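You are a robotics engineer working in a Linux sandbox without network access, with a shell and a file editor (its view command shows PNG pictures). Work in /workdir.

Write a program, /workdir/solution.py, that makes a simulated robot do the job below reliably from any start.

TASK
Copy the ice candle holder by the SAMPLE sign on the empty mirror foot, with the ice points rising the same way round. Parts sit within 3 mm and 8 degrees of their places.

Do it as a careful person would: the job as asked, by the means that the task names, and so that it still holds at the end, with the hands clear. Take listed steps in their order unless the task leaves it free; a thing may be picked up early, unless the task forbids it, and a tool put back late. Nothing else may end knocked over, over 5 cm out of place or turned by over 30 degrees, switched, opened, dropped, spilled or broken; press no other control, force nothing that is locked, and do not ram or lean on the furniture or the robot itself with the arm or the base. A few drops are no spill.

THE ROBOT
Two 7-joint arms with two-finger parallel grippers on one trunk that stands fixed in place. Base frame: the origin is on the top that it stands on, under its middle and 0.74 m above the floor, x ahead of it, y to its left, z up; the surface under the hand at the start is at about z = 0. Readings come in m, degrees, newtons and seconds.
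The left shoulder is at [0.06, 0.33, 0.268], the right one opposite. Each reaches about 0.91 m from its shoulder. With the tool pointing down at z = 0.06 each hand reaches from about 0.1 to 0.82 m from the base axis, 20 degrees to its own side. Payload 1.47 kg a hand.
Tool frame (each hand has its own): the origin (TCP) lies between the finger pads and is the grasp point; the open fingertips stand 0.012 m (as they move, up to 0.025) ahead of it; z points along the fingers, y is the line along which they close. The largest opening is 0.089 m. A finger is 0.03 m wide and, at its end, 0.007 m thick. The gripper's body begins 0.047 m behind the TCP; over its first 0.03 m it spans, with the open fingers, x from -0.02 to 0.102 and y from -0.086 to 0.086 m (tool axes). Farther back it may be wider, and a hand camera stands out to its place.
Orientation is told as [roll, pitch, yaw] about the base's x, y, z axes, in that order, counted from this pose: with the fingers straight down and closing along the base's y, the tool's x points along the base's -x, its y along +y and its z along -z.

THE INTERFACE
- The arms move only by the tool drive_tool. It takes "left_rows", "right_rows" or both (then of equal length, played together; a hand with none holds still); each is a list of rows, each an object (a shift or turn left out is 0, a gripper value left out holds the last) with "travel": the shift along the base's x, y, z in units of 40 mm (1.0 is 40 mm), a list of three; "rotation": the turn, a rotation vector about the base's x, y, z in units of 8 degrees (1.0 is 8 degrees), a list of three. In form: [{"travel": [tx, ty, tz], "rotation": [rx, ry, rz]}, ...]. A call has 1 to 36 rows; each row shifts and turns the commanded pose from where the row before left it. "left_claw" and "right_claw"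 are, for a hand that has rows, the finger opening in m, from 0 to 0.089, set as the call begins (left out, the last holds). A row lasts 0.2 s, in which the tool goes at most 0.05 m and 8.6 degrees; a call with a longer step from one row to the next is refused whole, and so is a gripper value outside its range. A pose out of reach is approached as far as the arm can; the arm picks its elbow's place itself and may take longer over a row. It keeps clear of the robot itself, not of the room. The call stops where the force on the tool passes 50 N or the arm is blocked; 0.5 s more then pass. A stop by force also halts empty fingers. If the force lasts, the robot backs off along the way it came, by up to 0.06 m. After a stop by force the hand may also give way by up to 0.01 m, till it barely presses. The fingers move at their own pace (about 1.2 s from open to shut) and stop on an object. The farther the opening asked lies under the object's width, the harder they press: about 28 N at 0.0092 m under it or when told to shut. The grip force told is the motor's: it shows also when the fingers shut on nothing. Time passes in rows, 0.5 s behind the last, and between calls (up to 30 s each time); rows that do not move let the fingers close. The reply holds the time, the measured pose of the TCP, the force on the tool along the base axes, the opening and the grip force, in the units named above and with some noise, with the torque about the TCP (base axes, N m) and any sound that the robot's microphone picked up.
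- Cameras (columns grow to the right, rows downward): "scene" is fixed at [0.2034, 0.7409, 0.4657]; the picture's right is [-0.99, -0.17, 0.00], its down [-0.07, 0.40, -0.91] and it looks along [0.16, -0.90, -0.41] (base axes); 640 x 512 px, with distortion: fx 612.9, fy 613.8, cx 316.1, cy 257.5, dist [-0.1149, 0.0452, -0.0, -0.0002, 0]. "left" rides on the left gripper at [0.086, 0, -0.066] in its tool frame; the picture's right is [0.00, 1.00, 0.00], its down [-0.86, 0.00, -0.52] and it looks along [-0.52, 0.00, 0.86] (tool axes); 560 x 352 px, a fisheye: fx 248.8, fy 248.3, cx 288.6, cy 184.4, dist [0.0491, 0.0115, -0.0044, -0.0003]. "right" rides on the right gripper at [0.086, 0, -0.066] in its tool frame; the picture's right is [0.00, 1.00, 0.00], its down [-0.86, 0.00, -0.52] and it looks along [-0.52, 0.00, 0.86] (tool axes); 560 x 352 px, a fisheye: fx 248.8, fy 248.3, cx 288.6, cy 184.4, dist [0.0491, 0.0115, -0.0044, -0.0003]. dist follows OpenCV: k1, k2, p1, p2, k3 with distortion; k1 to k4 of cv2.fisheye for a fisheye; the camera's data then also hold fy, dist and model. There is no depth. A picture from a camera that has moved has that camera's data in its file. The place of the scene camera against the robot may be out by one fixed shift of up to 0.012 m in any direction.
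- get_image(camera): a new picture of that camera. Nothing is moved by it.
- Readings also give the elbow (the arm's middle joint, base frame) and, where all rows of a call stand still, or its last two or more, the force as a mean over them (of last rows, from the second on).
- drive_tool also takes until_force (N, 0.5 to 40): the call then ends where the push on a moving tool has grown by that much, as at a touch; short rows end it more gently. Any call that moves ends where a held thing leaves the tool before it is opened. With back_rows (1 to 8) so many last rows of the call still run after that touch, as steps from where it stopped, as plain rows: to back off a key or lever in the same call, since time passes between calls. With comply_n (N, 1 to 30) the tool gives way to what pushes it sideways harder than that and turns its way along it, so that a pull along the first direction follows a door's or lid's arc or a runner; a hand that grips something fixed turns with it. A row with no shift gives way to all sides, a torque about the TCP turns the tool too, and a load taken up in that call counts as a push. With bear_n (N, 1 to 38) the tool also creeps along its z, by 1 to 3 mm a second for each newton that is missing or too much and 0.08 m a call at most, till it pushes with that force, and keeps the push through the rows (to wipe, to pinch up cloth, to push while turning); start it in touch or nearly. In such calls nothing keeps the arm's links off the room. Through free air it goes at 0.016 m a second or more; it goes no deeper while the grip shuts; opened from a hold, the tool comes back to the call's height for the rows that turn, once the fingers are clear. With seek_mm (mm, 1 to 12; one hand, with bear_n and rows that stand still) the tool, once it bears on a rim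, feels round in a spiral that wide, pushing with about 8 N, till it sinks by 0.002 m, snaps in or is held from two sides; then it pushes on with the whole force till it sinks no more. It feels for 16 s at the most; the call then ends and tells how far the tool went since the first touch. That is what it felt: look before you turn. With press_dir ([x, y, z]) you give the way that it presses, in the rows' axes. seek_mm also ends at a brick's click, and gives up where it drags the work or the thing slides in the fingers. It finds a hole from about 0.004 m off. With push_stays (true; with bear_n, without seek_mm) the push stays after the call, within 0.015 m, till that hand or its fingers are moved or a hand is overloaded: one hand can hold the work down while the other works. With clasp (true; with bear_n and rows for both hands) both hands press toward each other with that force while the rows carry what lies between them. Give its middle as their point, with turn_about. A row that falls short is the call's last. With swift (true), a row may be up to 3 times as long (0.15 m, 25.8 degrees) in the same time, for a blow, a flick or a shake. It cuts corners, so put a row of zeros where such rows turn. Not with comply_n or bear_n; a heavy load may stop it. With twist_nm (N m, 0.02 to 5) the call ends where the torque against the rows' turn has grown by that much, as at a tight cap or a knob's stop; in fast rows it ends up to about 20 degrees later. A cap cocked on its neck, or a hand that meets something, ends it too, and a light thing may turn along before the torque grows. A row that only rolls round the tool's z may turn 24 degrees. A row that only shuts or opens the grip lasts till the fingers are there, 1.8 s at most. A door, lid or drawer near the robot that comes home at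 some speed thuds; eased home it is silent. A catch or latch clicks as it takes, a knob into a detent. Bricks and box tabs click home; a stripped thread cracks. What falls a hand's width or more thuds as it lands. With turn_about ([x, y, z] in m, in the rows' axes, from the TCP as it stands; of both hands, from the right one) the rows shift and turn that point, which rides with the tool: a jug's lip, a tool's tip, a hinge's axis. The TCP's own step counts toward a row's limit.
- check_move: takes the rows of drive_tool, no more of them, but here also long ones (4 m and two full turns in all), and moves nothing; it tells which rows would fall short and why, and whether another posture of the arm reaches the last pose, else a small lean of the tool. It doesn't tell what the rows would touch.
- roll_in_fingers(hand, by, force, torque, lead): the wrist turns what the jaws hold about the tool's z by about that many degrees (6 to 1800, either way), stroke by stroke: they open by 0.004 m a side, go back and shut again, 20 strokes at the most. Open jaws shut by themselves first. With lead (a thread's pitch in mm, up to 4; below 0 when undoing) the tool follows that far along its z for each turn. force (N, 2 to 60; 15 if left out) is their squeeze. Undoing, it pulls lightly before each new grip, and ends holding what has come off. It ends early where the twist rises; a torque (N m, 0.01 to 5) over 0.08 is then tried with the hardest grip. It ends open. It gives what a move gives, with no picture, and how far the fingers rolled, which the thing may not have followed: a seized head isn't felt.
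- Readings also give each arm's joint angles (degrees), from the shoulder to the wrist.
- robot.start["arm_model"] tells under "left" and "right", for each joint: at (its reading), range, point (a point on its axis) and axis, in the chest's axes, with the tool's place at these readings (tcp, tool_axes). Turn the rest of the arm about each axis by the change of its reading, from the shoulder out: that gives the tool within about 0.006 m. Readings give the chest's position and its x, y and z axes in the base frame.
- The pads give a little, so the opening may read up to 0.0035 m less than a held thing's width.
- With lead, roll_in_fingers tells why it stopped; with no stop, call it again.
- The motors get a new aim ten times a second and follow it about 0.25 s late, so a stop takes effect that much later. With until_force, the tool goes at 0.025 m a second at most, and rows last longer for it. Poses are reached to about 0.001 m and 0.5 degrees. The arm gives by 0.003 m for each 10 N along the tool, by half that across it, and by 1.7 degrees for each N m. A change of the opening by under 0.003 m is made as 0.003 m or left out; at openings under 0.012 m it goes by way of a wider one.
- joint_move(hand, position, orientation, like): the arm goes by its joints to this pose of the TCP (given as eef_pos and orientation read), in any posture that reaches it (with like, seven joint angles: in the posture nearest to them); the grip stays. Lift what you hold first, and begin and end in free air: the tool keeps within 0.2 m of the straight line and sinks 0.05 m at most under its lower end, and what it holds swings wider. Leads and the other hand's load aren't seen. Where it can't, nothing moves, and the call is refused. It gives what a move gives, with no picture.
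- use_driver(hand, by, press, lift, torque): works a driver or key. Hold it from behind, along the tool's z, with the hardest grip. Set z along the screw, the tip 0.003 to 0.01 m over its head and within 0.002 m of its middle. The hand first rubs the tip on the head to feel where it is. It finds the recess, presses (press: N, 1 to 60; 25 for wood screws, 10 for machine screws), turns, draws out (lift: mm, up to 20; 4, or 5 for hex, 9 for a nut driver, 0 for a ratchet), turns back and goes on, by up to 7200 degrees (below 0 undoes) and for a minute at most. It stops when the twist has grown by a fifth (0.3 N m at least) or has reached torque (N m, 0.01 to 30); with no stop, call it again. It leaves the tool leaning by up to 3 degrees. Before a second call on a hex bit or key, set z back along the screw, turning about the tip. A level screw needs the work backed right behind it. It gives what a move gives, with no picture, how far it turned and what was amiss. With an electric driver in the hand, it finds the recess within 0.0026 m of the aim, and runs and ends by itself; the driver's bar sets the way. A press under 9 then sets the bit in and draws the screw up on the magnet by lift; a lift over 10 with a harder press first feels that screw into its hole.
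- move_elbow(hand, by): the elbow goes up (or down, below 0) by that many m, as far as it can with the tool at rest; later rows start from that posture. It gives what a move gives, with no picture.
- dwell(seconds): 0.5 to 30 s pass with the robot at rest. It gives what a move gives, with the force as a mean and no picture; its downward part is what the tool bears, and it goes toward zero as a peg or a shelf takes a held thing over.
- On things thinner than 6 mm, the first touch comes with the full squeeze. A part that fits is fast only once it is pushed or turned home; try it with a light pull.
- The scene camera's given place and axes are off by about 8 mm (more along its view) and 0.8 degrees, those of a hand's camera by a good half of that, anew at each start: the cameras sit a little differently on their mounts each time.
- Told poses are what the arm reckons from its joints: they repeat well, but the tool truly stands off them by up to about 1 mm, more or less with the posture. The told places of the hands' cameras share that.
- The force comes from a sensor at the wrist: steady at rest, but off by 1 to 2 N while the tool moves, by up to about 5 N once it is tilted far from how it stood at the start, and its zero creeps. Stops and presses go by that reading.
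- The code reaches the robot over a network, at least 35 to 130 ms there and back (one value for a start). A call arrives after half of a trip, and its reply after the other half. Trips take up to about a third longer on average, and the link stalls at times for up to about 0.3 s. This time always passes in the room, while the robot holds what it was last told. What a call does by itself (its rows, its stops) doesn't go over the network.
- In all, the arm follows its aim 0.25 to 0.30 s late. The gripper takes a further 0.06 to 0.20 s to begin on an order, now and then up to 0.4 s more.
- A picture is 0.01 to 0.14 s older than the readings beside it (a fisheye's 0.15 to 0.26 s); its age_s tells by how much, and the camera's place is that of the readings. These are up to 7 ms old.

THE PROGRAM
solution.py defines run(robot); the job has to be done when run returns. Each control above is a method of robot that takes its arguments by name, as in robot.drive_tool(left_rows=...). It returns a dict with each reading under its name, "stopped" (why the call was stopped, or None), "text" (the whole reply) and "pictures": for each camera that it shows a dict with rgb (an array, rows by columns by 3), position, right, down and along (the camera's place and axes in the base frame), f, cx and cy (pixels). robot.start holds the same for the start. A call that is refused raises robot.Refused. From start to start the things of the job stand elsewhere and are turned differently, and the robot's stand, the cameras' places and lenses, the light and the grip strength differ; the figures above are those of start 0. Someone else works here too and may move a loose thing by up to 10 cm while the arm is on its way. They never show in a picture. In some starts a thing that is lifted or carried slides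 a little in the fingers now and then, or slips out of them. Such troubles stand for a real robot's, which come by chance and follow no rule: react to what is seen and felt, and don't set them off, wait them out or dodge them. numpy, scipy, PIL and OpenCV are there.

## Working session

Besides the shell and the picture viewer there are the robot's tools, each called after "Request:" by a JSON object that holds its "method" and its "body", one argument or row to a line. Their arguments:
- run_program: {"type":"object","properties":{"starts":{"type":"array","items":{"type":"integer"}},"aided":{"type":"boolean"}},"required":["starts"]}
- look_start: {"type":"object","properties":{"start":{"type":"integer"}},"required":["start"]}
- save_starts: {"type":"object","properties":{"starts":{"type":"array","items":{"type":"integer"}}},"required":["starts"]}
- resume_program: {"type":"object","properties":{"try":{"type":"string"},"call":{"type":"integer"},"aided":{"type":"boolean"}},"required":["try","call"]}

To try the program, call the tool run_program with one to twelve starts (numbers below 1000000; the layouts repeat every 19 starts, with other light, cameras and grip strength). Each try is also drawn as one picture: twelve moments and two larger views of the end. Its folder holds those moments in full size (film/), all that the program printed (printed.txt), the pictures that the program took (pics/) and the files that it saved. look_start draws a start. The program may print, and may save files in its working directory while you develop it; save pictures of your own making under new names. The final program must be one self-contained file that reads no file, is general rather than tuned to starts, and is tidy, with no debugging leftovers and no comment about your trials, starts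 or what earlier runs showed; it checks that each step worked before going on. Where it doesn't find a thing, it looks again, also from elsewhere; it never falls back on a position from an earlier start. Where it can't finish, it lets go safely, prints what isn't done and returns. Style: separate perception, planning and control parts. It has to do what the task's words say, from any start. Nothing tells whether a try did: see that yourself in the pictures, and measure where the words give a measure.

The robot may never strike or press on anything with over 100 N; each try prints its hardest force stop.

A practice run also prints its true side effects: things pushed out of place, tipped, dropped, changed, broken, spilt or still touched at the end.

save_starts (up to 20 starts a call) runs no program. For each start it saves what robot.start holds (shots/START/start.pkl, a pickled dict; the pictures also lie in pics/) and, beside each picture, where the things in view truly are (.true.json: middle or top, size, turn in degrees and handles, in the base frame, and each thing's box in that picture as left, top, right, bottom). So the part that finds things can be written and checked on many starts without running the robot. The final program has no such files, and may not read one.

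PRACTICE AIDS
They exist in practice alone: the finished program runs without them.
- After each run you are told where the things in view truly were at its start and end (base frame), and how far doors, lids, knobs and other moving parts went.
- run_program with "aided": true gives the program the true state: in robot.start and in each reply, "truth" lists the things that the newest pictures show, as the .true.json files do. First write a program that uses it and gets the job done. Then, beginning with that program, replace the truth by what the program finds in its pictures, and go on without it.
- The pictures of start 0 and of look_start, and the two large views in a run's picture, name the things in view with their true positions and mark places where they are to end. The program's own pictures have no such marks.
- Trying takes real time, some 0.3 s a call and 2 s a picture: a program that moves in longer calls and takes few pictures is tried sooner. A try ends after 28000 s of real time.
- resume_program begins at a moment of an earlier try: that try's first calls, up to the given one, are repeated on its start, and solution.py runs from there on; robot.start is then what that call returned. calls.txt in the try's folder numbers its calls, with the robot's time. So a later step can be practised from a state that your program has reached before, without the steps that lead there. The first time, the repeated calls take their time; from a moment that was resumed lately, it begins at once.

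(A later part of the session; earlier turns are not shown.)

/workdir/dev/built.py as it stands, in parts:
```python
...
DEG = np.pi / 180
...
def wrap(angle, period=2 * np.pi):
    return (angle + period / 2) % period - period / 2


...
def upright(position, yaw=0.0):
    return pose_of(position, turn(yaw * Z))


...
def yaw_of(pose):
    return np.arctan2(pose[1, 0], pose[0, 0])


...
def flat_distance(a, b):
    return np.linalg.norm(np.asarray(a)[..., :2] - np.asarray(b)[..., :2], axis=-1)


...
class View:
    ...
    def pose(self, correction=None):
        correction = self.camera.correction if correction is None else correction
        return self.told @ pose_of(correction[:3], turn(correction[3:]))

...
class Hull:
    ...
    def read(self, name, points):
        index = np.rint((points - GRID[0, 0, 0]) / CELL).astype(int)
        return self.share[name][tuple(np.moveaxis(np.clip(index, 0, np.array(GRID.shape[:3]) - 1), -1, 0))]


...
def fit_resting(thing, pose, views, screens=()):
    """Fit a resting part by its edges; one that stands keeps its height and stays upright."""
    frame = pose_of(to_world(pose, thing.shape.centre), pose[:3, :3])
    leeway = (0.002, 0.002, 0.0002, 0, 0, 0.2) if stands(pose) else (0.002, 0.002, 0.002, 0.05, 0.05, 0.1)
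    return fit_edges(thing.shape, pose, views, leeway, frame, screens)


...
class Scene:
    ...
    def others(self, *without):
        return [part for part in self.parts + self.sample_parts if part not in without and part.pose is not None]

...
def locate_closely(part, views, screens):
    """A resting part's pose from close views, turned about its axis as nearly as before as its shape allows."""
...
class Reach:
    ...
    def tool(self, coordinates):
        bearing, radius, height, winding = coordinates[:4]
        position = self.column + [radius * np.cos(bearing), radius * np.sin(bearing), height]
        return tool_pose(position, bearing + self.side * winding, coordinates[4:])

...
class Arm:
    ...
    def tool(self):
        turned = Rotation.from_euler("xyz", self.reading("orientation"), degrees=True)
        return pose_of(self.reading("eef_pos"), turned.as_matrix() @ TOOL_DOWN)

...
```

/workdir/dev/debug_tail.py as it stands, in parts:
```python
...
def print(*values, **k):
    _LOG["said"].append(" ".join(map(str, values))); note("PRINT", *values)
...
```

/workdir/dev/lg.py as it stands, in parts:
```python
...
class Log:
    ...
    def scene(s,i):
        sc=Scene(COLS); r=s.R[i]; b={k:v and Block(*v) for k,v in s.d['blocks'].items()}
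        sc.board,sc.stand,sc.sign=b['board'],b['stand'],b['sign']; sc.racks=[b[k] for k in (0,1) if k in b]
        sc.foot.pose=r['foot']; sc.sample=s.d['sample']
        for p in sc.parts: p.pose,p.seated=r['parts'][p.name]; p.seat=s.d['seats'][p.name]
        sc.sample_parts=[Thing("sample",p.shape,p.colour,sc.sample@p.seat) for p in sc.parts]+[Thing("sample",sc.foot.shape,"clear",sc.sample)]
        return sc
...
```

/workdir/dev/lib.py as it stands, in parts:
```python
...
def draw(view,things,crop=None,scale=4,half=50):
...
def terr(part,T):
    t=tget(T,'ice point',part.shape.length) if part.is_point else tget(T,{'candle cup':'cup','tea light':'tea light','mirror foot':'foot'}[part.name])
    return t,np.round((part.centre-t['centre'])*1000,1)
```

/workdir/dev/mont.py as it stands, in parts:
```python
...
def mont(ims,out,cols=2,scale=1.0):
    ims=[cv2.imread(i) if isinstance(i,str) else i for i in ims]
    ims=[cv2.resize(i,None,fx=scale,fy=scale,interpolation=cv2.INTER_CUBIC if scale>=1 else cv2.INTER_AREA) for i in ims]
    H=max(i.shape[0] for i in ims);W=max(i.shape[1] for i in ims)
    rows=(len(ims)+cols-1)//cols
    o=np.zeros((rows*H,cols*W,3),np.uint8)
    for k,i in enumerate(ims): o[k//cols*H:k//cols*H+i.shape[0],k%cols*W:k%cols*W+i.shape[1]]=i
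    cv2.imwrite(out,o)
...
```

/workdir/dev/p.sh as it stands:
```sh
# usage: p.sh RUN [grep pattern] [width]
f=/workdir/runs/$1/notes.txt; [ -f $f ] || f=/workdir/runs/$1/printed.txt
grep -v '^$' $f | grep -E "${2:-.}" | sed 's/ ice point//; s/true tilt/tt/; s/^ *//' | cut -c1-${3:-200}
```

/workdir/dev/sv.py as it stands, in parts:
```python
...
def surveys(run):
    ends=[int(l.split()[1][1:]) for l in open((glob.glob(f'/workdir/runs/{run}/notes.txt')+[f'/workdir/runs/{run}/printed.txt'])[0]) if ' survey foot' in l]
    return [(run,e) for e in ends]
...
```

```bash
cd /workdir && for s in 10 12 15 2 5 8; do echo == $s; sh dev/p.sh 010_start$s " plan .* seat |in hand| down |home" 220 | awk '/ plan /{if(n>2)print buf; buf=$0; n=0; next} / down /{n++; sub(/.* down /,""); buf=buf " " $0; next} {buf=buf "\n   " $0 "\n      "} END{if(n>2)print buf}' | cut -c1-260 | grep -v '^ *$'; done
```

```text
== 10
54 v13 plan 42 mm clear seat 242 right seat cost 3.72 open 0.038 len 0.013 pick [183.7 217.9 42.1] yaw -169 lean [0.00 -0.00] place [320.5 39.8 60.5] yaw 180 lean [-0.00 0.00]
   93 v16 in hand [0.02 0.24 -1.9] [-0.01 -0.07 0.00] 0.2571 0.7404 0.02 42 mm cle at [260.2 9.7 160.7] tilt 0.3 | err [-1.8 -0.31 0.66] tt 0 yawerr -0
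       [-0.10 -0.30 8.6] [-0.10 -0.40 8.6] [-1.5 0.09 9.1]
   117 v19 in hand [-0.06 -0.05 -0.00] [-0.00 -0.05 -0.00] 0.6781 0.6752 0.02 42 mm cle at [260.4 9.8 157.5] tilt 0.0 | err [-1.6 -0.19 0.53] tt 0 yawerr -0
       [0.28 -0.50 8.2] [-0.22 -0.40 0.72]
184 v28 plan 66 mm clear seat 772 right seat cost 1.70 open 0.038 len 0.022 pick [224.4 -155.2 65.2] yaw -100 lean [0.00 0.00] place [404.0 38.3 75.5] yaw -120 lean [-0.00 -0.00]
   204 v31 in hand [-0.43 0.31 -0.32] [-0.04 -0.07 -0.00] 0.7133 0.7677 0.02 66 mm cle at [253.9 8.4 170.0] tilt 0.2 | err [-1.1 0.37 1.0] tt 0 yawerr -1
       [-1.2 -0.04 8.7] [-1.2 -0.03 8.7] [-1.2 0.69 9.0]
   230 v34 in hand [-0.11 0.03 -0.10] [-0.00 0.02 -0.00] 0.7797 0.785 0.02 66 mm cle at [254.0 -20.8 169.9] tilt 0.3 | err [0.03 0.21 0.92] tt 0 yawerr -0
       [0.15 0.44 0.88]
== 12
164 v25 plan 42 mm clear seat 266 left seat cost 1.98 open 0.038 len 0.013 pick [332.0 212.0 50.0] yaw 60 lean [0.00 0.00] place [326.4 -43.8 60.5] yaw 63 lean [-0.00 -0.00]
   185 v28 in hand [0.21 0.68 0.26] [0.01 -0.06 0.01] 0.8274 0.8461 0.02 42 mm cle at [325.9 106.4 157.4] tilt 0.1 | err [-1.1 0.44 1.4] tt 0 yawerr 0
       [0.20 -0.12 8.6] [0.11 -0.39 1.2]
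   238 v34 in hand [0.13 0.72 0.11] [0.01 -0.15 0.02] 0.9162 0.9211 0.0232 54 mm tea at [379.4 212.4 147.4] tilt 90.0 | err [-0.60 1.4 0.42] tt 90
       [-0.22 -0.01 0.27]
   291 v40 in hand [0.20 0.76 0.09] [-0.00 -0.30 0.02] 0.8734 0.8774 0.0232 54 mm tea at [367.2 241.1 164.9] tilt 0.3 | err [-0.77 0.14 -0.08] tt 1 yawerr -0
       [-0.24 -0.63 -0.20]
310 v43 plan 54 mm teal seat 666 left seat cost 1.29 open 0.038 len 0.022 pick [488.0 212.0 53.0] yaw 180 lean [0.00 0.00] place [366.2 -17.3 63.5] yaw -177 lean [-0.00 0.00]
   331 v46 in hand [-0.05 0.82 -0.08] [0.01 0.05 0.02] 0.6328 0.63 0.02 54 mm tea at [246.2 12.2 164.1] tilt 0.0 | err [-0.76 -0.80 0.11] tt 0 yawerr 0
       [0.32 -0.63 0.46]
   468 v68 in hand [-0.14 0.08 -0.22] [-0.08 0.06 0.00] 0.7354 0.7452 0.02 90 mm cle at [253.7 -142.2 183.0] tilt 0.4 | err [-0.29 -0.17 1.0] tt 0 yawerr -0
       [0.01 -0.56 0.41]
   608 v90 in hand [-0.10 0.37 -0.11] [-0.01 -0.06 -0.02] 0.5934 0.6304 0.0227 66 mm cle at [200.1 -123.4 169.5] tilt 0.4 | err [1.1 0.64 0.48] tt 1 yawerr -3
       [0.21 -0.23 0.09]
== 15
54 v13 plan 42 mm clear seat 276 right seat cost 2.83 open 0.038 len 0.013 pick [189.7 153.5 42.0] yaw -128 lean [-0.00 0.00] place [333.5 24.7 60.5] yaw -118 lean [0.00 -0.00]
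   93 v16 in hand [-0.59 0.36 3.5] [-0.01 -0.16 -0.01] 0.05895 0.7876 0.0201 42 mm cle at [213.0 -6.0 153.9] tilt 0.3 | err [0.96 0.03 -0.09] tt 0 yawerr -0
       [-0.28 -0.37 9.5] [-1.8 -0.14 9.6]
   116 v19 in hand [-0.02 0.04 -0.00] [0.00 -0.02 -0.00] 0.7758 0.7748 0.0201 42 mm cle at [214.9 -4.1 157.7] tilt 0.2 | err [1.9 -0.10 -0.26] tt 0 yawerr 0
       [-0.57 0.89 9.0] [-1.2 -0.02 9.8] [1.8 0.27 7.3] [1.0 -0.17 -0.08]
152 v22 plan 54 mm teal seat 754 left seat cost 2.49 open 0.038 len 0.017 pick [201.2 218.5 48.5] yaw 153 lean [0.00 -15.0] place [383.0 52.7 67.0] yaw -178 lean [-0.00 -15.0]
   173 v25 in hand [-0.15 0.29 0.03] [0.00 -0.08 -0.00] 0.6296 0.6096 0.0201 54 mm tea at [313.7 52.3 163.6] tilt 0.3 | err [-0.25 -0.69 -0.44] tt 0 yawerr 1
       [-0.72 -0.01 7.9] [-0.52 -0.01 7.5] [-1.1 0.01 8.0] [-1.1 0.10 8.0]
   200 v28 in hand [-0.13 0.10 0.01] [0.00 -0.06 -0.00] 0.6198 0.6248 0.0201 54 mm tea at [313.7 49.9 163.6] tilt 0.0 | err [0.68 -0.08 -0.37] tt 0 yawerr 1
       [-0.15 0.14 0.32]
219 v31 plan 66 mm clear seat 888 left seat cost 2.22 open 0.038 len 0.022 pick [207.3 -165.3 57.0] yaw 129 lean [-0.00 0.00] place [416.2 27.0 75.5] yaw 122 lean [-0.00 -0.00]
   240 v34 in hand [-0.04 0.22 0.02] [-0.00 -0.03 0.00] 0.7994 0.7986 0.0201 66 mm cle at [265.4 86.8 170.0] tilt 0.2 | err [0.40 -0.21 -0.02] tt 0 yawerr -0
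       [-0.32 -0.11 3.3] [-0.27 -0.03 3.3]
   294 v40 in hand [-0.16 0.62 -0.08] [0.01 -0.10 0.02] 0.8792 0.8828 0.0229 78 mm tea at [230.1 31.7 147.9] tilt 89.9 | err [1.1 -1.3 -0.12] tt 90
       [0.25 -0.18 -0.21]
   345 v46 in hand [-0.01 0.51 0.02] [-0.05 -0.02 0.02] 0.5929 0.5938 0.0232 78 mm tea at [260.5 -52.2 176.3] tilt 0.1 | err [1.5 -0.19 0.26] tt 0 yawerr -0
       [-0.03 -0.01 0.59]
== 2
409 v71 plan 42 mm clear seat 276 left seat cost 2.54 open 0.038 len 0.013 pick [308.4 284.1 42.0] yaw -150 lean [0.00 -0.00] place [283.2 -71.9 60.5] yaw -179 lean [-0.00 0.00]
   428 v74 in hand [-0.32 0.19 -0.33] [-0.01 0.03 0.00] 0.5406 0.589 0.0201 42 mm cle at [222.8 47.4 158.4] tilt 0.2 | err [-0.21 -0.59 0.39] tt 0 yawerr -0
       [-0.03 -0.34 0.41]
   474 v80 in hand [0.02 0.28 0.07] [0.01 -0.20 0.00] 0.7669 0.8068 0.0231 54 mm tea at [343.5 175.6 147.2] tilt 89.9 | err [-0.52 -0.37 0.23] tt 89
       [0.19 0.11 0.83]
   520 v86 in hand [0.06 0.49 -0.10] [-0.04 0.06 0.05] 0.5068 0.5441 0.0228 54 mm tea at [404.0 170.6 162.9] tilt 0.1 | err [1.0 -0.38 -0.11] tt 4 yawerr 3
       [0.04 -0.55 0.43]
536 v89 plan 54 mm teal seat 824 left seat cost 1.34 open 0.038 len 0.022 pick [344.0 260.0 45.0] yaw 180 lean [0.00 0.00] place [324.7 -48.4 63.5] yaw -179 lean [-0.00 0.00]
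   557 v92 in hand [-0.56 0.23 -0.60] [0.06 0.08 -0.01] 0.4218 0.5759 0.0201 54 mm tea at [204.0 41.8 164.3] tilt 0.4 | err [-0.01 -0.18 0.27] tt 0 yawerr -0
       [0.57 -0.15 8.4] [0.67 -0.25 8.3] [-1.0 -0.14 9.9]
   582 v95 in hand [-0.04 0.03 -0.03] [0.03 -0.02 -0.01] 0.578 0.577 0.0201 54 mm tea at [205.7 41.4 163.6] tilt 0.0 | err [-0.29 -0.64 0.65] tt 0 yawerr -1
       [-0.70 0.11 9.1] [-0.91 -0.40 9.3] [0.70 0.59 9.4] [0.19 -1.1 8.0] [-0.41 -1.00 0.70]
   645 v101 in hand [0.04 0.59 -0.17] [-0.08 0.16 0.01] 0.6929 0.7165 0.0201 102 mm te at [415.1 -406.1 188.7] tilt 0.3 | err [0.13 0.89 -0.34] tt 0 yawerr 0
       [0.50 -0.17 0.06]
== 5
== 8
77 v13 plan 42 mm clear seat 244 left seat cost 3.09 open 0.038 len 0.013 pick [170.1 72.1 50.1] yaw 163 lean [-0.00 0.00] place [273.7 -30.3 60.5] yaw 179 lean [0.00 0.00]
   96 v16 in hand [-0.18 0.20 -0.17] [-0.00 0.02 -0.00] 0.5349 0.5571 0.0204 42 mm cle at [213.3 59.6 158.1] tilt 0.2 | err [-0.68 -0.39 0.08] tt 0 yawerr -2
       [0.19 0.17 7.9] [0.29 0.18 7.7] [-1.5 0.12 9.4]
   121 v19 in hand [-0.08 0.13 -0.06] [0.00 -0.01 -0.00] 0.5745 0.5773 0.0204 42 mm cle at [214.0 59.6 157.9] tilt 0.2 | err [-1.0 -0.43 -0.08] tt 0 yawerr -1
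       [0.49 0.58 8.3] [0.49 0.58 8.3] [-1.1 0.34 9.3] [1.1 0.40 0.39]
151 v22 plan 54 mm teal seat 684 left seat cost 2.89 open 0.038 len 0.017 pick [165.1 195.8 48.6] yaw 155 lean [0.00 -15.0] place [325.0 -7.6 67.0] yaw 179 lean [0.00 -15.0]
   170 v25 in hand [-0.18 0.27 -0.03] [0.02 -0.05 -0.01] 0.5781 0.5894 0.02 54 mm tea at [226.5 51.8 163.9] tilt 0.3 | err [0.46 -0.16 0.85] tt 0 yawerr -0
       [-0.48 -0.14 0.80]
   295 v46 in hand [-0.05 0.11 -0.04] [-0.00 -0.29 -0.01] 0.6421 0.7026 0.0232 66 mm cle at [344.5 224.1 146.7] tilt 89.9 | err [-0.53 -0.90 0.71] tt 89
       [-0.15 -0.43 2.1]
   347 v52 in hand [-0.15 0.17 -0.14] [0.01 -0.02 0.01] 0.6093 0.6212 0.0232 66 mm cle at [542.3 181.9 168.9] tilt 0.1 | err [0.29 0.90 0.92] tt 0 yawerr -0
       [0.00 0.08 0.53]
366 v55 plan 66 mm clear seat 918 left seat cost 1.27 open 0.038 len 0.022 pick [452.0 212.0 65.0] yaw 180 lean [0.00 0.00] place [357.0 -32.4 75.5] yaw 179 lean [0.00 -0.00]
   387 v58 in hand [-0.08 -0.00 -0.09] [0.03 0.01 -0.01] 0.601 0.6021 0.0216 66 mm cle at [206.8 58.0 170.0] tilt 0.2 | err [-0.17 -0.02 0.96] tt 0 yawerr -8
       [-0.12 0.03 8.5] [-0.02 0.03 8.4] [-1.0 0.31 9.3]
   412 v61 in hand [0.01 -0.20 0.01] [0.06 0.02 -0.02] 0.6468 0.638 0.0212 66 mm cle at [207.2 58.0 170.3] tilt 0.2 | err [0.21 -0.04 0.30] tt 0 yawerr -8
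       [0.34 -0.13 8.2] [0.34 -0.13 8.2] [-0.94 -0.47 9.3] [0.24 -0.03 8.1] [0.24 -0.03 8.0] [1.1 -0.21 8.6] [1.2 -0.20 8.5] [0.86 -0.61 8.4] [0.75 -0.51 8.1]
   462 v64 in hand [-0.08 0.07 -0.03] [0.04 -0.04 -0.01] 0.6353 0.6262 0.0212 66 mm cle at [206.7 57.6 169.9] tilt 0.3 | err [-0.32 -0.43 -0.11] tt 1 yawerr -7
       [0.02 -0.02 8.2] [0.02 -0.02 8.2] [-0.48 -0.14 9.0] [0.32 0.09 8.1] [0.42 0.09 8.1] [2.4 0.45 10.2] [1.8 -0.87 10.0] [1.9 1.1 10.0] [-0.28 -0.23 8.5] [0.99 -2.3 0.56]
```

```bash
cd /workdir && sed -n 100,112p runs/010_start10/calls.txt | cut -c1-250; sh dev/p.sh 010_start8 | awk '$1>=340 && $1<=390' | cut -c1-200; for s in 10 12 15 2 5 8; do sh dev/p.sh 010_start$s " close .*tt 0|grip" | awk '/close/{for(i=1;i<=NF;i++) if($i=="yawerr") printf "%s ", $(i+1)} /grip/{printf "(%s) | ", $4} END{print ""}'; done
```

```text
100 175.6 s drive_tool
101 177.1 s drive_tool
102 177.9 s drive_tool
103 180.2 s drive_tool
104 180.3 s get_image
105 184.1 s drive_tool
106 184.2 s check_move
107 184.3 s check_move
108 187.9 s drive_tool
109 188.1 s get_image
110 189.6 s drive_tool
111 191.2 s drive_tool
112 191.3 s get_image
347 v52 in hand [-0.15 0.17 -0.14] [0.01 -0.02 0.01] 0.6093 0.6212 0.0232 66 mm cle at [542.3 181.9 168.9] tilt 0.1 | err [0.29 0.90 0.92] tt 0 yawerr -0
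359 v54 stopped  [3.8 1.4 3.1] [0.25 0.28 -0.51]
359 v54 down [0.00 0.08 0.53]
364 v55 elbow left [0.08 0.58 0.43] [83.1 -55.4 -92.6 140.9 5.7 45.4 -100.5]
366 v55 elbow now [0.12 0.40 0.55] [102.6 -11.4 -114.9 136.7 53.4 67.3 -136.4] [-0.20 -0.10 -0.04]
366 v55 plan 66 mm clear seat 918 left seat cost 1.27 open 0.038 len 0.022 pick [452.0 212.0 65.0] yaw 180 lean [0.00 0.00] place [357.0 -32.4 75.5] yaw 179 lean [0.00 -0.00]
370 v56 close 0.9982 0.6185 66 mm cle at [451.9 212.1 41.0] tilt 0.0 | err [-0.10 1.1 0.01] tt 0 yawerr -3 up [0.00 0.00 1.00]
373 v57 close 0.8977 0.5258 66 mm cle at [451.9 211.8 41.1] tilt 0.0 | err [-0.10 0.81 0.05] tt 0 yawerr -9 up [0.00 0.00 1.00]
380 v57 grip 0.0216 0.02 [0.40 -0.21 -0.04] [-0.50 0.00 0.60]
387 v58 in hand [-0.08 -0.00 -0.09] [0.03 0.01 -0.01] 0.601 0.6021 0.0216 66 mm cle at [206.8 58.0 170.0] tilt 0.2 | err [-0.17 -0.02 0.96] tt 0 yawerr -8
390 v59 foot [0.08 0.66 0.00] -0.09498 0.9026
(0.02) | (0.02) | (0.02) | (0.02) | (0.0461) | (0.0368) | (0.02) | (0.02) | (0.0232) | (0.02) | 
(0.0227) | (0.0232) | (0.02) | (0.0232) | (0.0232) | (0.02) | (0.02) | (0.02) | (0.0232) | (0.0227) | (0.02) | (0.02) | (0.0464) | (0.0365) | (0.02) | (0.02) | 
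(0.0201) | (0.0201) | (0.0201) | (0.0232) | (0.0232) | (0.0201) | (0.0465) | (0.0369) | (0.0201) | (0.0205) | (0.0201) | 
(0.0151) | (0.0204) | (0.0231) | (0.0231) | (0.0201) | (0.0231) | (0.0228) | (0.0201) | (0.0201) | (0.0201) | (0.0201) | (0.0461) | (0.0367) | (0.0201) | (0.0201) | 
(0.0232) | (0.02) | (0.02) | (0.02) | (0.02) | (0.0456) | (0.0368) | (0.02) | (0.02) | 
(0.0204) | (0.02) | () | () | () | () | () | () | () | () | (0.0232) | (0.0232) | (0.0216) | (0.02) | (0.046) | (0.0369) | (0.0204) | (0.02) | 
```

```bash
cd /workdir && for r in $(ls runs | grep -E '^0(09|10)'); do printf "$r: "; sh dev/p.sh $r " close | grip " | awk '/close/{s2=s1; s1=""; for(i=1;i<=NF;i++) if($i=="yawerr") s1=$(i+1); n=$6} /grip/{if(s1!="") printf "%s:%s,%s(%.1f) ", n,s2,s1,$4*1000-20} END{print ""}'; done; cd dev; cat > t24.py <<'EOF'
from lg import *
L=Log(sys.argv[1]); ims=[]
for a in sys.argv[2:]:
    i,k=map(int,a.split(':')); sc=L.scene(i); p=sc.parts[k]; t,e=terr(p,L.R[i]['truth'])
    ims+=[draw(L[i],[],p.centre,5,60),draw(L[i],[(p.shape,upright(p.pose[:3,3],t['yaw']*DEG))],p.centre,5,60)]
mont(ims,'/workdir/v/a.png',2,1)
EOF
python3 t24.py 010_start8 56:2 57:2
```

```text
009_start10: 42:2,-1(0.0) 54:0,-0(0.0) 66:-6,-2(0.0) 78:-0,-0(0.0) 78:-6,-4(0.0) 90:-1,-0(0.0) 102:0,1(0.0) 102:0,0(0.0) 
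009_start11: 42:1,-2(-0.1) 54:1,0(-0.1) 66:-2,-2(-0.1) 78:1,-0(-0.1) 90:0,4(0.3) 90:3,-2(0.3) 102:-0,0(-0.1) 
009_start12: 42:-3,-3(0.0) 90:-1,-2(0.0) 66:-1,-2(0.0) 78:-0,-0(0.0) 90:-2,-2(0.0) 102:0,-0(0.0) 
009_start13: 42:-9,-0(0.0) 54:0,-0(0.0) 66:-1,-1(0.0) 78:1,0(0.0) 90:-0,-1(0.0) 102:-1,-1(0.0) 
009_start14: 42:-2,-3(-0.1) 54:1,-1(-0.1) 66:-1,0(-0.1) 78:2,0(-0.1) 90:-1,-0(-0.1) 102:-1,0(-0.1) 
009_start15: 42:-5,-4(0.1) 54:0,1(0.1) 66:0,-0(0.1) 78:0,-0(0.1) 78:2,0(0.1) 90:-0,1(0.5) 102:-2,-0(0.1) 
009_start16: 42:-0,0(0.2) 54:2,1(0.2) 66:2,1(0.2) 78:2,-1(0.2) 90:-0,-3(0.2) 102:-1,-0(0.2) 
009_start17: 42:-3,-2(0.0) 54:2,-0(0.0) 66:0,1(0.0) 78:2,1(0.0) 90:-0,-1(0.0) 102:-1,0(0.0) 
010_start10: 42:2,-4(0.0) 54:-2,1(0.0) 66:-1,-3(0.0) 78:0,-1(0.0) 90:-0,0(0.0) 102:-1,-1(0.0) 102:0,-0(0.0) 
010_start12: 42:1,1(0.0) 54:1,1(0.0) 90:-1,-1(0.0) 90:0,1(0.0) 66:-3,-3(0.0) 78:1,1(0.0) 90:-3,-3(0.0) 102:-0,-1(0.0) 
010_start15: 42:-4,1(0.1) 54:1,1(0.1) 66:-0,0(0.1) 78:0,1(0.1) 90:1,1(0.1) 90:-4,-4(0.5) 102:-1,-1(0.1) 
010_start2: 42:-1,-5(0.1) 54:-0,-1(0.1) 102:-0,0(0.1) 66:-0,0(0.1) 78:1,1(0.1) 90:-1,-1(0.1) 102:2,2(0.1) 
010_start5: 42:3,-0(0.0) 54:1,0(0.0) 66:-1,-1(0.0) 78:1,1(0.0) 90:1,1(0.0) 102:-1,0(0.0) 
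010_start8: 42:2,-2(0.4) 54:2,0(0.0) 66:-3,-9(1.6) 78:2,0(0.0) 90:-2,-3(0.4) 102:-0,-0(0.0) 
```

View /workdir/v/a.png

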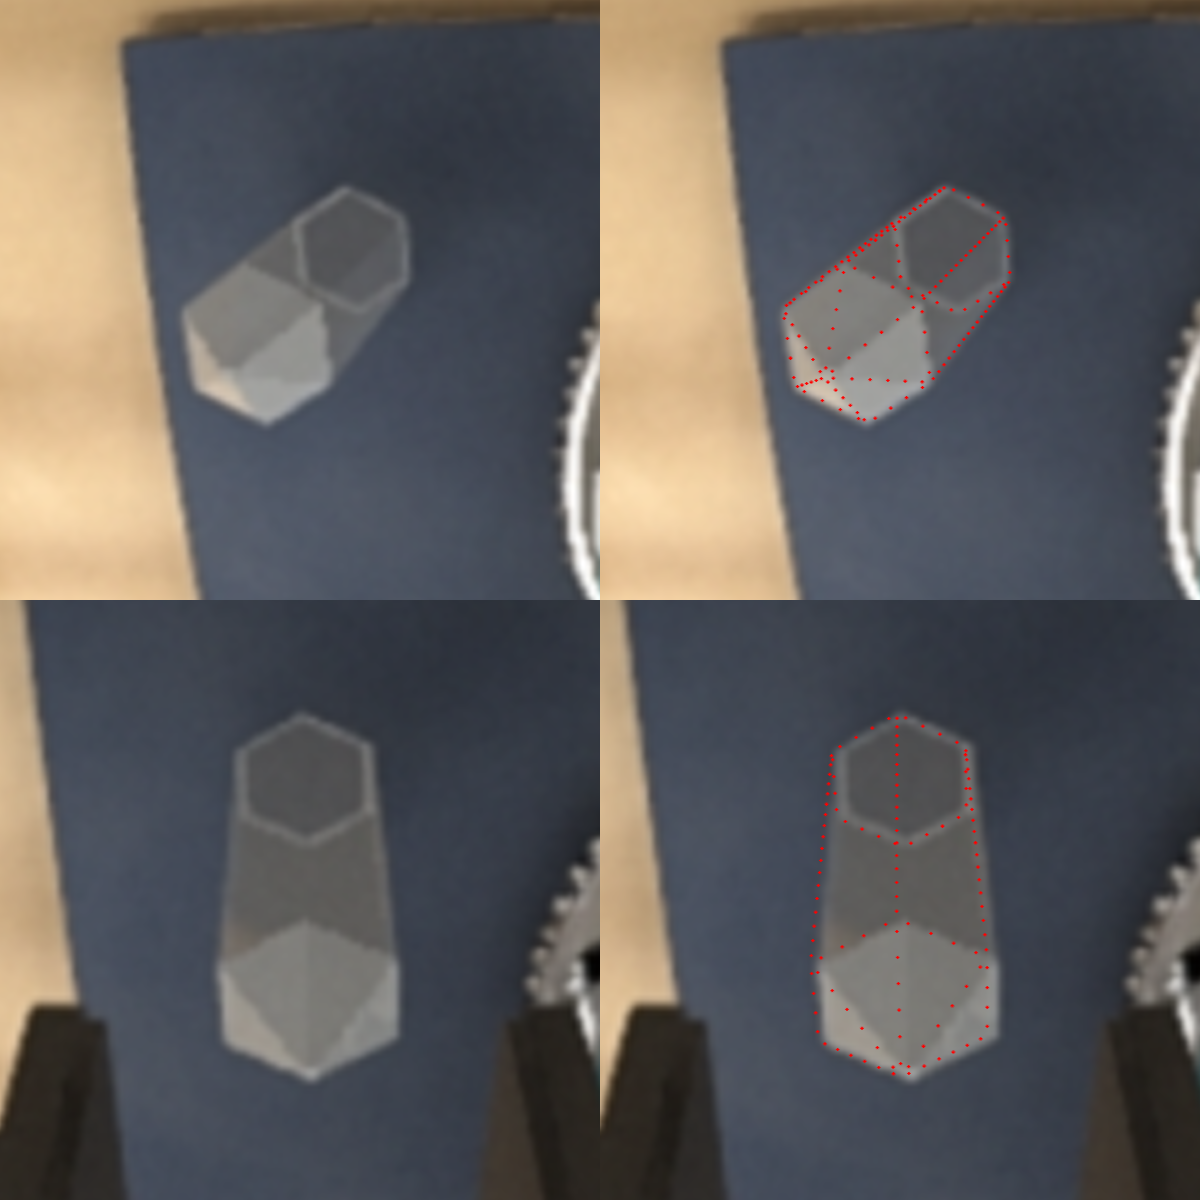

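```bash
cd /workdir/dev && export OMP_NUM_THREADS=1 && cat > t25.py <<'EOF'
from lg import *
from multiprocessing import Pool
def one(run):
    L=Log(run); out=[]
    T=[l.split() for l in open((glob.glob(f'/workdir/runs/{run}/notes.txt')+[f'/workdir/runs/{run}/printed.txt'])[0]) if ' close ' in l and 'yawerr' in l]
    for a,b in zip(T,T[1:]):
        i=int(b[1][1:])
        if int(a[1][1:])!=i-1: continue
        sc=L.scene(i); p=[p for p in sc.parts if p.name.startswith(b[5])][0]; t,e=terr(p,L.R[i]['truth']); vs=[L[i-1],L[i]]; scr=sc.others(p)
        j=locate_closely(p,vs,scr); q=replace(p,pose=j)
        s=fit_resting(p,j,vs[1:],scr).pose; u=locate_closely(q,vs[1:],scr)
        w=fit_resting(p,s,vs[1:],scr).pose
        out.append([p.colour=='clear']+[wrap(yaw_of(x)/DEG-t['yaw'],60) for x in (j,s,u,w)]+[flat_distance(x[:3,3],t['centre'])*1000 for x in (j,s,u,w)])
    return out
with Pool(2) as P: a=np.array(sum(P.map(one,sys.argv[1:]),[]))
for c in (0,1):
    b=a[a[:,0]==c,1:]; print(len(b),'mean',b.mean(0),'rms',np.sqrt((b**2).mean(0)),'max',np.abs(b).max(0))
print(a[np.abs(a[:,1:5]).max(1)>3.5])
EOF
python3 t25.py $(ls ../runs | grep -E '^0(09|10)')
```

```text
46 mean [-0.35 -0.55 -0.27 -0.57  0.86  0.88  0.88  0.88] rms [3.82 3.83 1.1  3.86 1.25 1.27 1.29 1.26] max [25.43 25.7   3.1  25.84  6.36  6.2   6.38  6.11]
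47 mean [-0.56 -0.06  0.87 -0.01  0.78  0.91  0.96  0.92] rms [2.65 1.88 3.03 1.87 0.91 1.05 1.09 1.05] max [ 9.11 10.57  8.08 10.62  2.21  2.05  2.09  2.05]
[[  0.   -25.43 -25.7   -2.22 -25.84   6.36   6.2    6.38   6.11]
 [  1.     5.89   4.23   5.22   4.07   0.47   0.69   0.71   0.7 ]
 [  1.     5.47   2.4    3.01   2.32   0.66   1.25   1.28   1.25]
 [  1.     0.21  -0.59   3.82  -0.72   0.41   0.37   0.56   0.36]
 [  1.    -0.61   0.91  -6.17   1.12   0.45   0.42   0.82   0.43]
 [  1.     0.89   1.15   6.66   1.16   1.97   1.75   1.43   1.76]
 [  1.    -2.61   0.58   6.51   0.92   0.7    1.43   1.77   1.46]
 [  1.     7.22   1.11   1.43   0.7    1.33   1.31   1.4    1.28]
 [  1.    -0.71  -0.64   8.08  -0.45   1.31   1.54   2.01   1.56]
 [  1.    -4.38  -0.57   1.56  -0.29   1.71   2.05   2.09   2.05]
 [  1.     0.58   2.01  -6.26   2.02   0.55   0.4    0.74   0.38]
 [  1.     0.81   0.61   6.34   0.49   2.21   1.8    1.55   1.77]
 [  1.    -3.79   0.32   0.01   0.52   1.15   1.05   1.01   1.07]
 [  1.    -4.7   -0.91   1.5   -0.66   0.45   0.61   0.65   0.61]
 [  1.    -9.11 -10.57   7.84 -10.62   0.82   0.75   0.35   0.75]
 [  1.    -2.94  -1.76   3.6   -1.58   0.29   0.33   0.54   0.35]]
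```

```bash
cd /workdir/dev && export OMP_NUM_THREADS=1 && python3 - <<'EOF'
s=open('t25.py').read()
s=s.replace("; u=locate_closely(q,vs[1:],scr)","; fs=[fit_resting(p,j@upright((0,0,0),y*DEG),vs[1:],scr) for y in range(-12,13,3)]; u=max(fs,key=lambda f:f.agreement).pose")
s=s.replace("w=fit_resting(p,s,vs[1:],scr).pose","""w=fit_resting(p,u,vs[1:],scr).pose
        if max(abs(wrap(yaw_of(x)/DEG-t['yaw'],60)) for x in (s,u))>3.5: print(run,i,p.name,np.array([[wrap(yaw_of(f.pose)/DEG-t['yaw'],60),f.agreement] for f in fs]).T)""")
open('t25.py','w').write(s)
EOF
python3 t25.py $(ls ../runs | grep -E '^0(09|10)')
```

```text
009_start10 47 78 mm teal ice point [[ 11.83 -28.37 -28.01 -27.05 -25.7  -25.81 -24.46 -23.34  -9.74]
 [  0.4    0.34   0.36   0.39   0.36   0.35   0.37   0.34   0.32]]
009_start11 15 42 mm clear ice point [[-1.26 -0.89 -0.68 -0.39  4.23  4.5   4.66  4.85  4.87]
 [ 0.45  0.45  0.45  0.45  0.46  0.46  0.46  0.46  0.46]]
009_start11 47 90 mm clear ice point [[-8.81 -8.73 -1.   -0.82 -0.59  3.43  3.58  3.72  3.86]
 [ 0.47  0.47  0.51  0.51  0.51  0.54  0.54  0.54  0.54]]
009_start16 45 90 mm clear ice point [[-9.86 -9.49 -9.22  0.64  0.58  0.79  6.01  6.17  6.59]
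 [ 0.48  0.45  0.44  0.48  0.48  0.48  0.53  0.52  0.53]]
009_start17 45 90 mm clear ice point [[-6.78 -6.56 -6.2  -0.77 -0.64 -0.39 -0.15  7.44  7.69]
 [ 0.45  0.48  0.48  0.48  0.48  0.48  0.47  0.48  0.48]]
010_start12 67 90 mm clear ice point [[-5.81 -5.69 -5.58  1.72  2.01  2.18  2.48  2.8   3.12]
 [ 0.54  0.54  0.54  0.48  0.48  0.48  0.48  0.48  0.53]]
010_start5 59 90 mm clear ice point [[-6.85 -6.69 -6.48  1.68  2.06  2.54  2.93  8.46  8.61]
 [ 0.46  0.46  0.46  0.47  0.46  0.46  0.46  0.48  0.48]]
010_start8 57 66 mm clear ice point [[-11.08 -11.05 -10.91 -10.72 -10.57  -1.39  -0.92  -0.52   1.95]
 [  0.48   0.48   0.49   0.49   0.49   0.58   0.56   0.57   0.59]]
46 mean [-0.35 -0.55  0.17  0.13  0.86  0.88  0.88  0.89] rms [3.82 3.83 1.88 1.12 1.25 1.27 1.3  1.29] max [25.43 25.7  11.83  6.5   6.36  6.2   6.51  6.35]
47 mean [-0.56 -0.06  0.33  0.28  0.78  0.91  0.92  0.92] rms [2.65 1.88 2.32 2.26 0.91 1.05 1.05 1.05] max [ 9.11 10.57  8.46  8.38  2.21  2.05  2.04  2.05]
[[  0.   -25.43 -25.7   11.83   6.5    6.36   6.2    6.51   6.35]
 [  1.     5.89   4.23   4.87   4.16   0.47   0.69   0.68   0.69]
 [  1.     5.47   2.4    2.39   2.37   0.66   1.25   1.25   1.26]
 [  1.     0.21  -0.59   3.72   3.47   0.41   0.37   0.56   0.56]
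 [  1.    -2.61   0.58   6.01   6.19   0.7    1.43   1.64   1.66]
 [  1.     7.22   1.11   1.11   0.7    1.33   1.31   1.31   1.28]
 [  1.    -0.71  -0.64  -6.2   -6.41   1.31   1.54   1.29   1.31]
 [  1.    -4.38  -0.57   0.16  -0.26   1.71   2.05   2.04   2.05]
 [  1.     0.58   2.01  -5.81  -5.62   0.55   0.4    0.74   0.74]
 [  1.    -3.79   0.32  -0.18   0.47   1.15   1.05   1.03   1.07]
 [  1.    -4.7   -0.91  -1.17  -0.69   0.45   0.61   0.61   0.61]
 [  1.     0.62   2.06   8.46   8.38   0.6    0.38   0.36   0.37]
 [  1.    -9.11 -10.57   1.95   1.96   0.82   0.75   0.4    0.36]]
```

```bash
cd /workdir/dev && export OMP_NUM_THREADS=1 && cat > t26.py <<'EOF'
from lg import *
ims=[]
for run in ('010_start10','010_start8'):
    L=Log(run); T=[l.split() for l in open(f'/workdir/runs/{run}/notes.txt')]
    seen=set()
    for a,b in zip(T,T[1:]):
        i=int(a[1][1:])
        if a[2]=='close' and b[2]=='grip' and a[6]=='mm':
            p=[p for p in L.scene(i).parts if p.name.startswith(a[5])][0]
            if len(seen)<20: ims.append(draw(L[i],[],p.pose[:3,3],4,30))
        if a[2]=='in' and 'mm' in a and L.R[i].get('held'): ims.append(draw(L[i],[],(L[i].tool@L.R[i]['held'][1])[:3,3],4,30))
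mont(ims[:30],'/workdir/v/a.png',6,1)
EOF
python3 t26.py
```

```text
Traceback (most recent call last):
  File "/workdir/dev/t26.py", line 7, in <module>
    i=int(a[1][1:])
ValueError: invalid literal for int() with base 10: '0.0814,'
```

View /workdir/v/a.png

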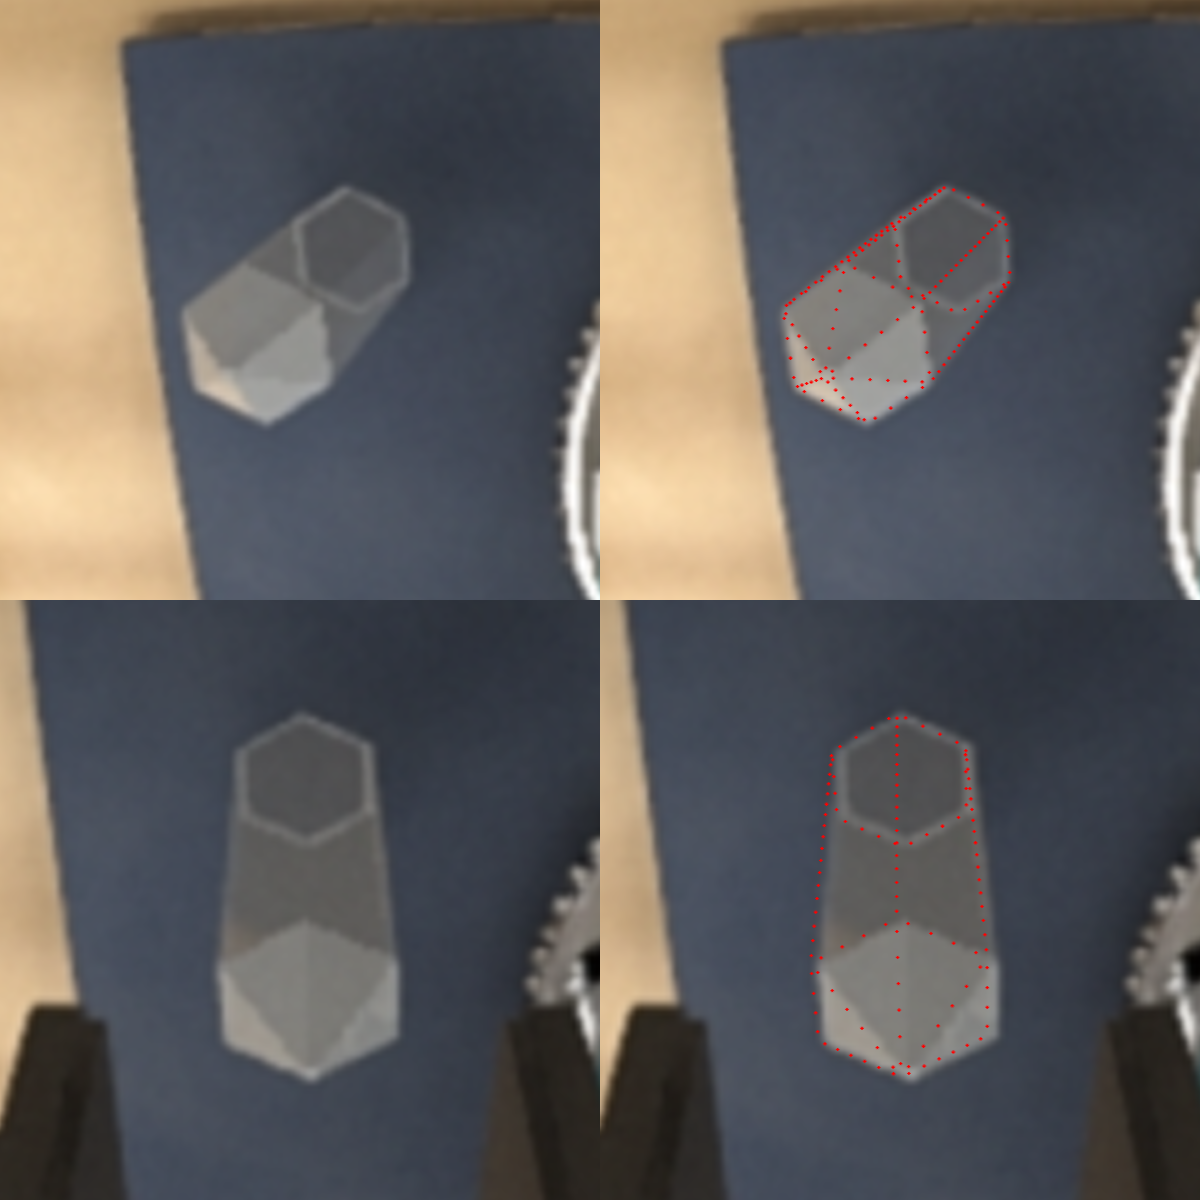

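```bash
cd /workdir/dev && export OMP_NUM_THREADS=1 && sed -i "s#notes.txt')\]#notes.txt') if __import__('re').match(r' *\\\\d+ v',l)]#" t26.py && python3 t26.py
```

```text
(no output)
```

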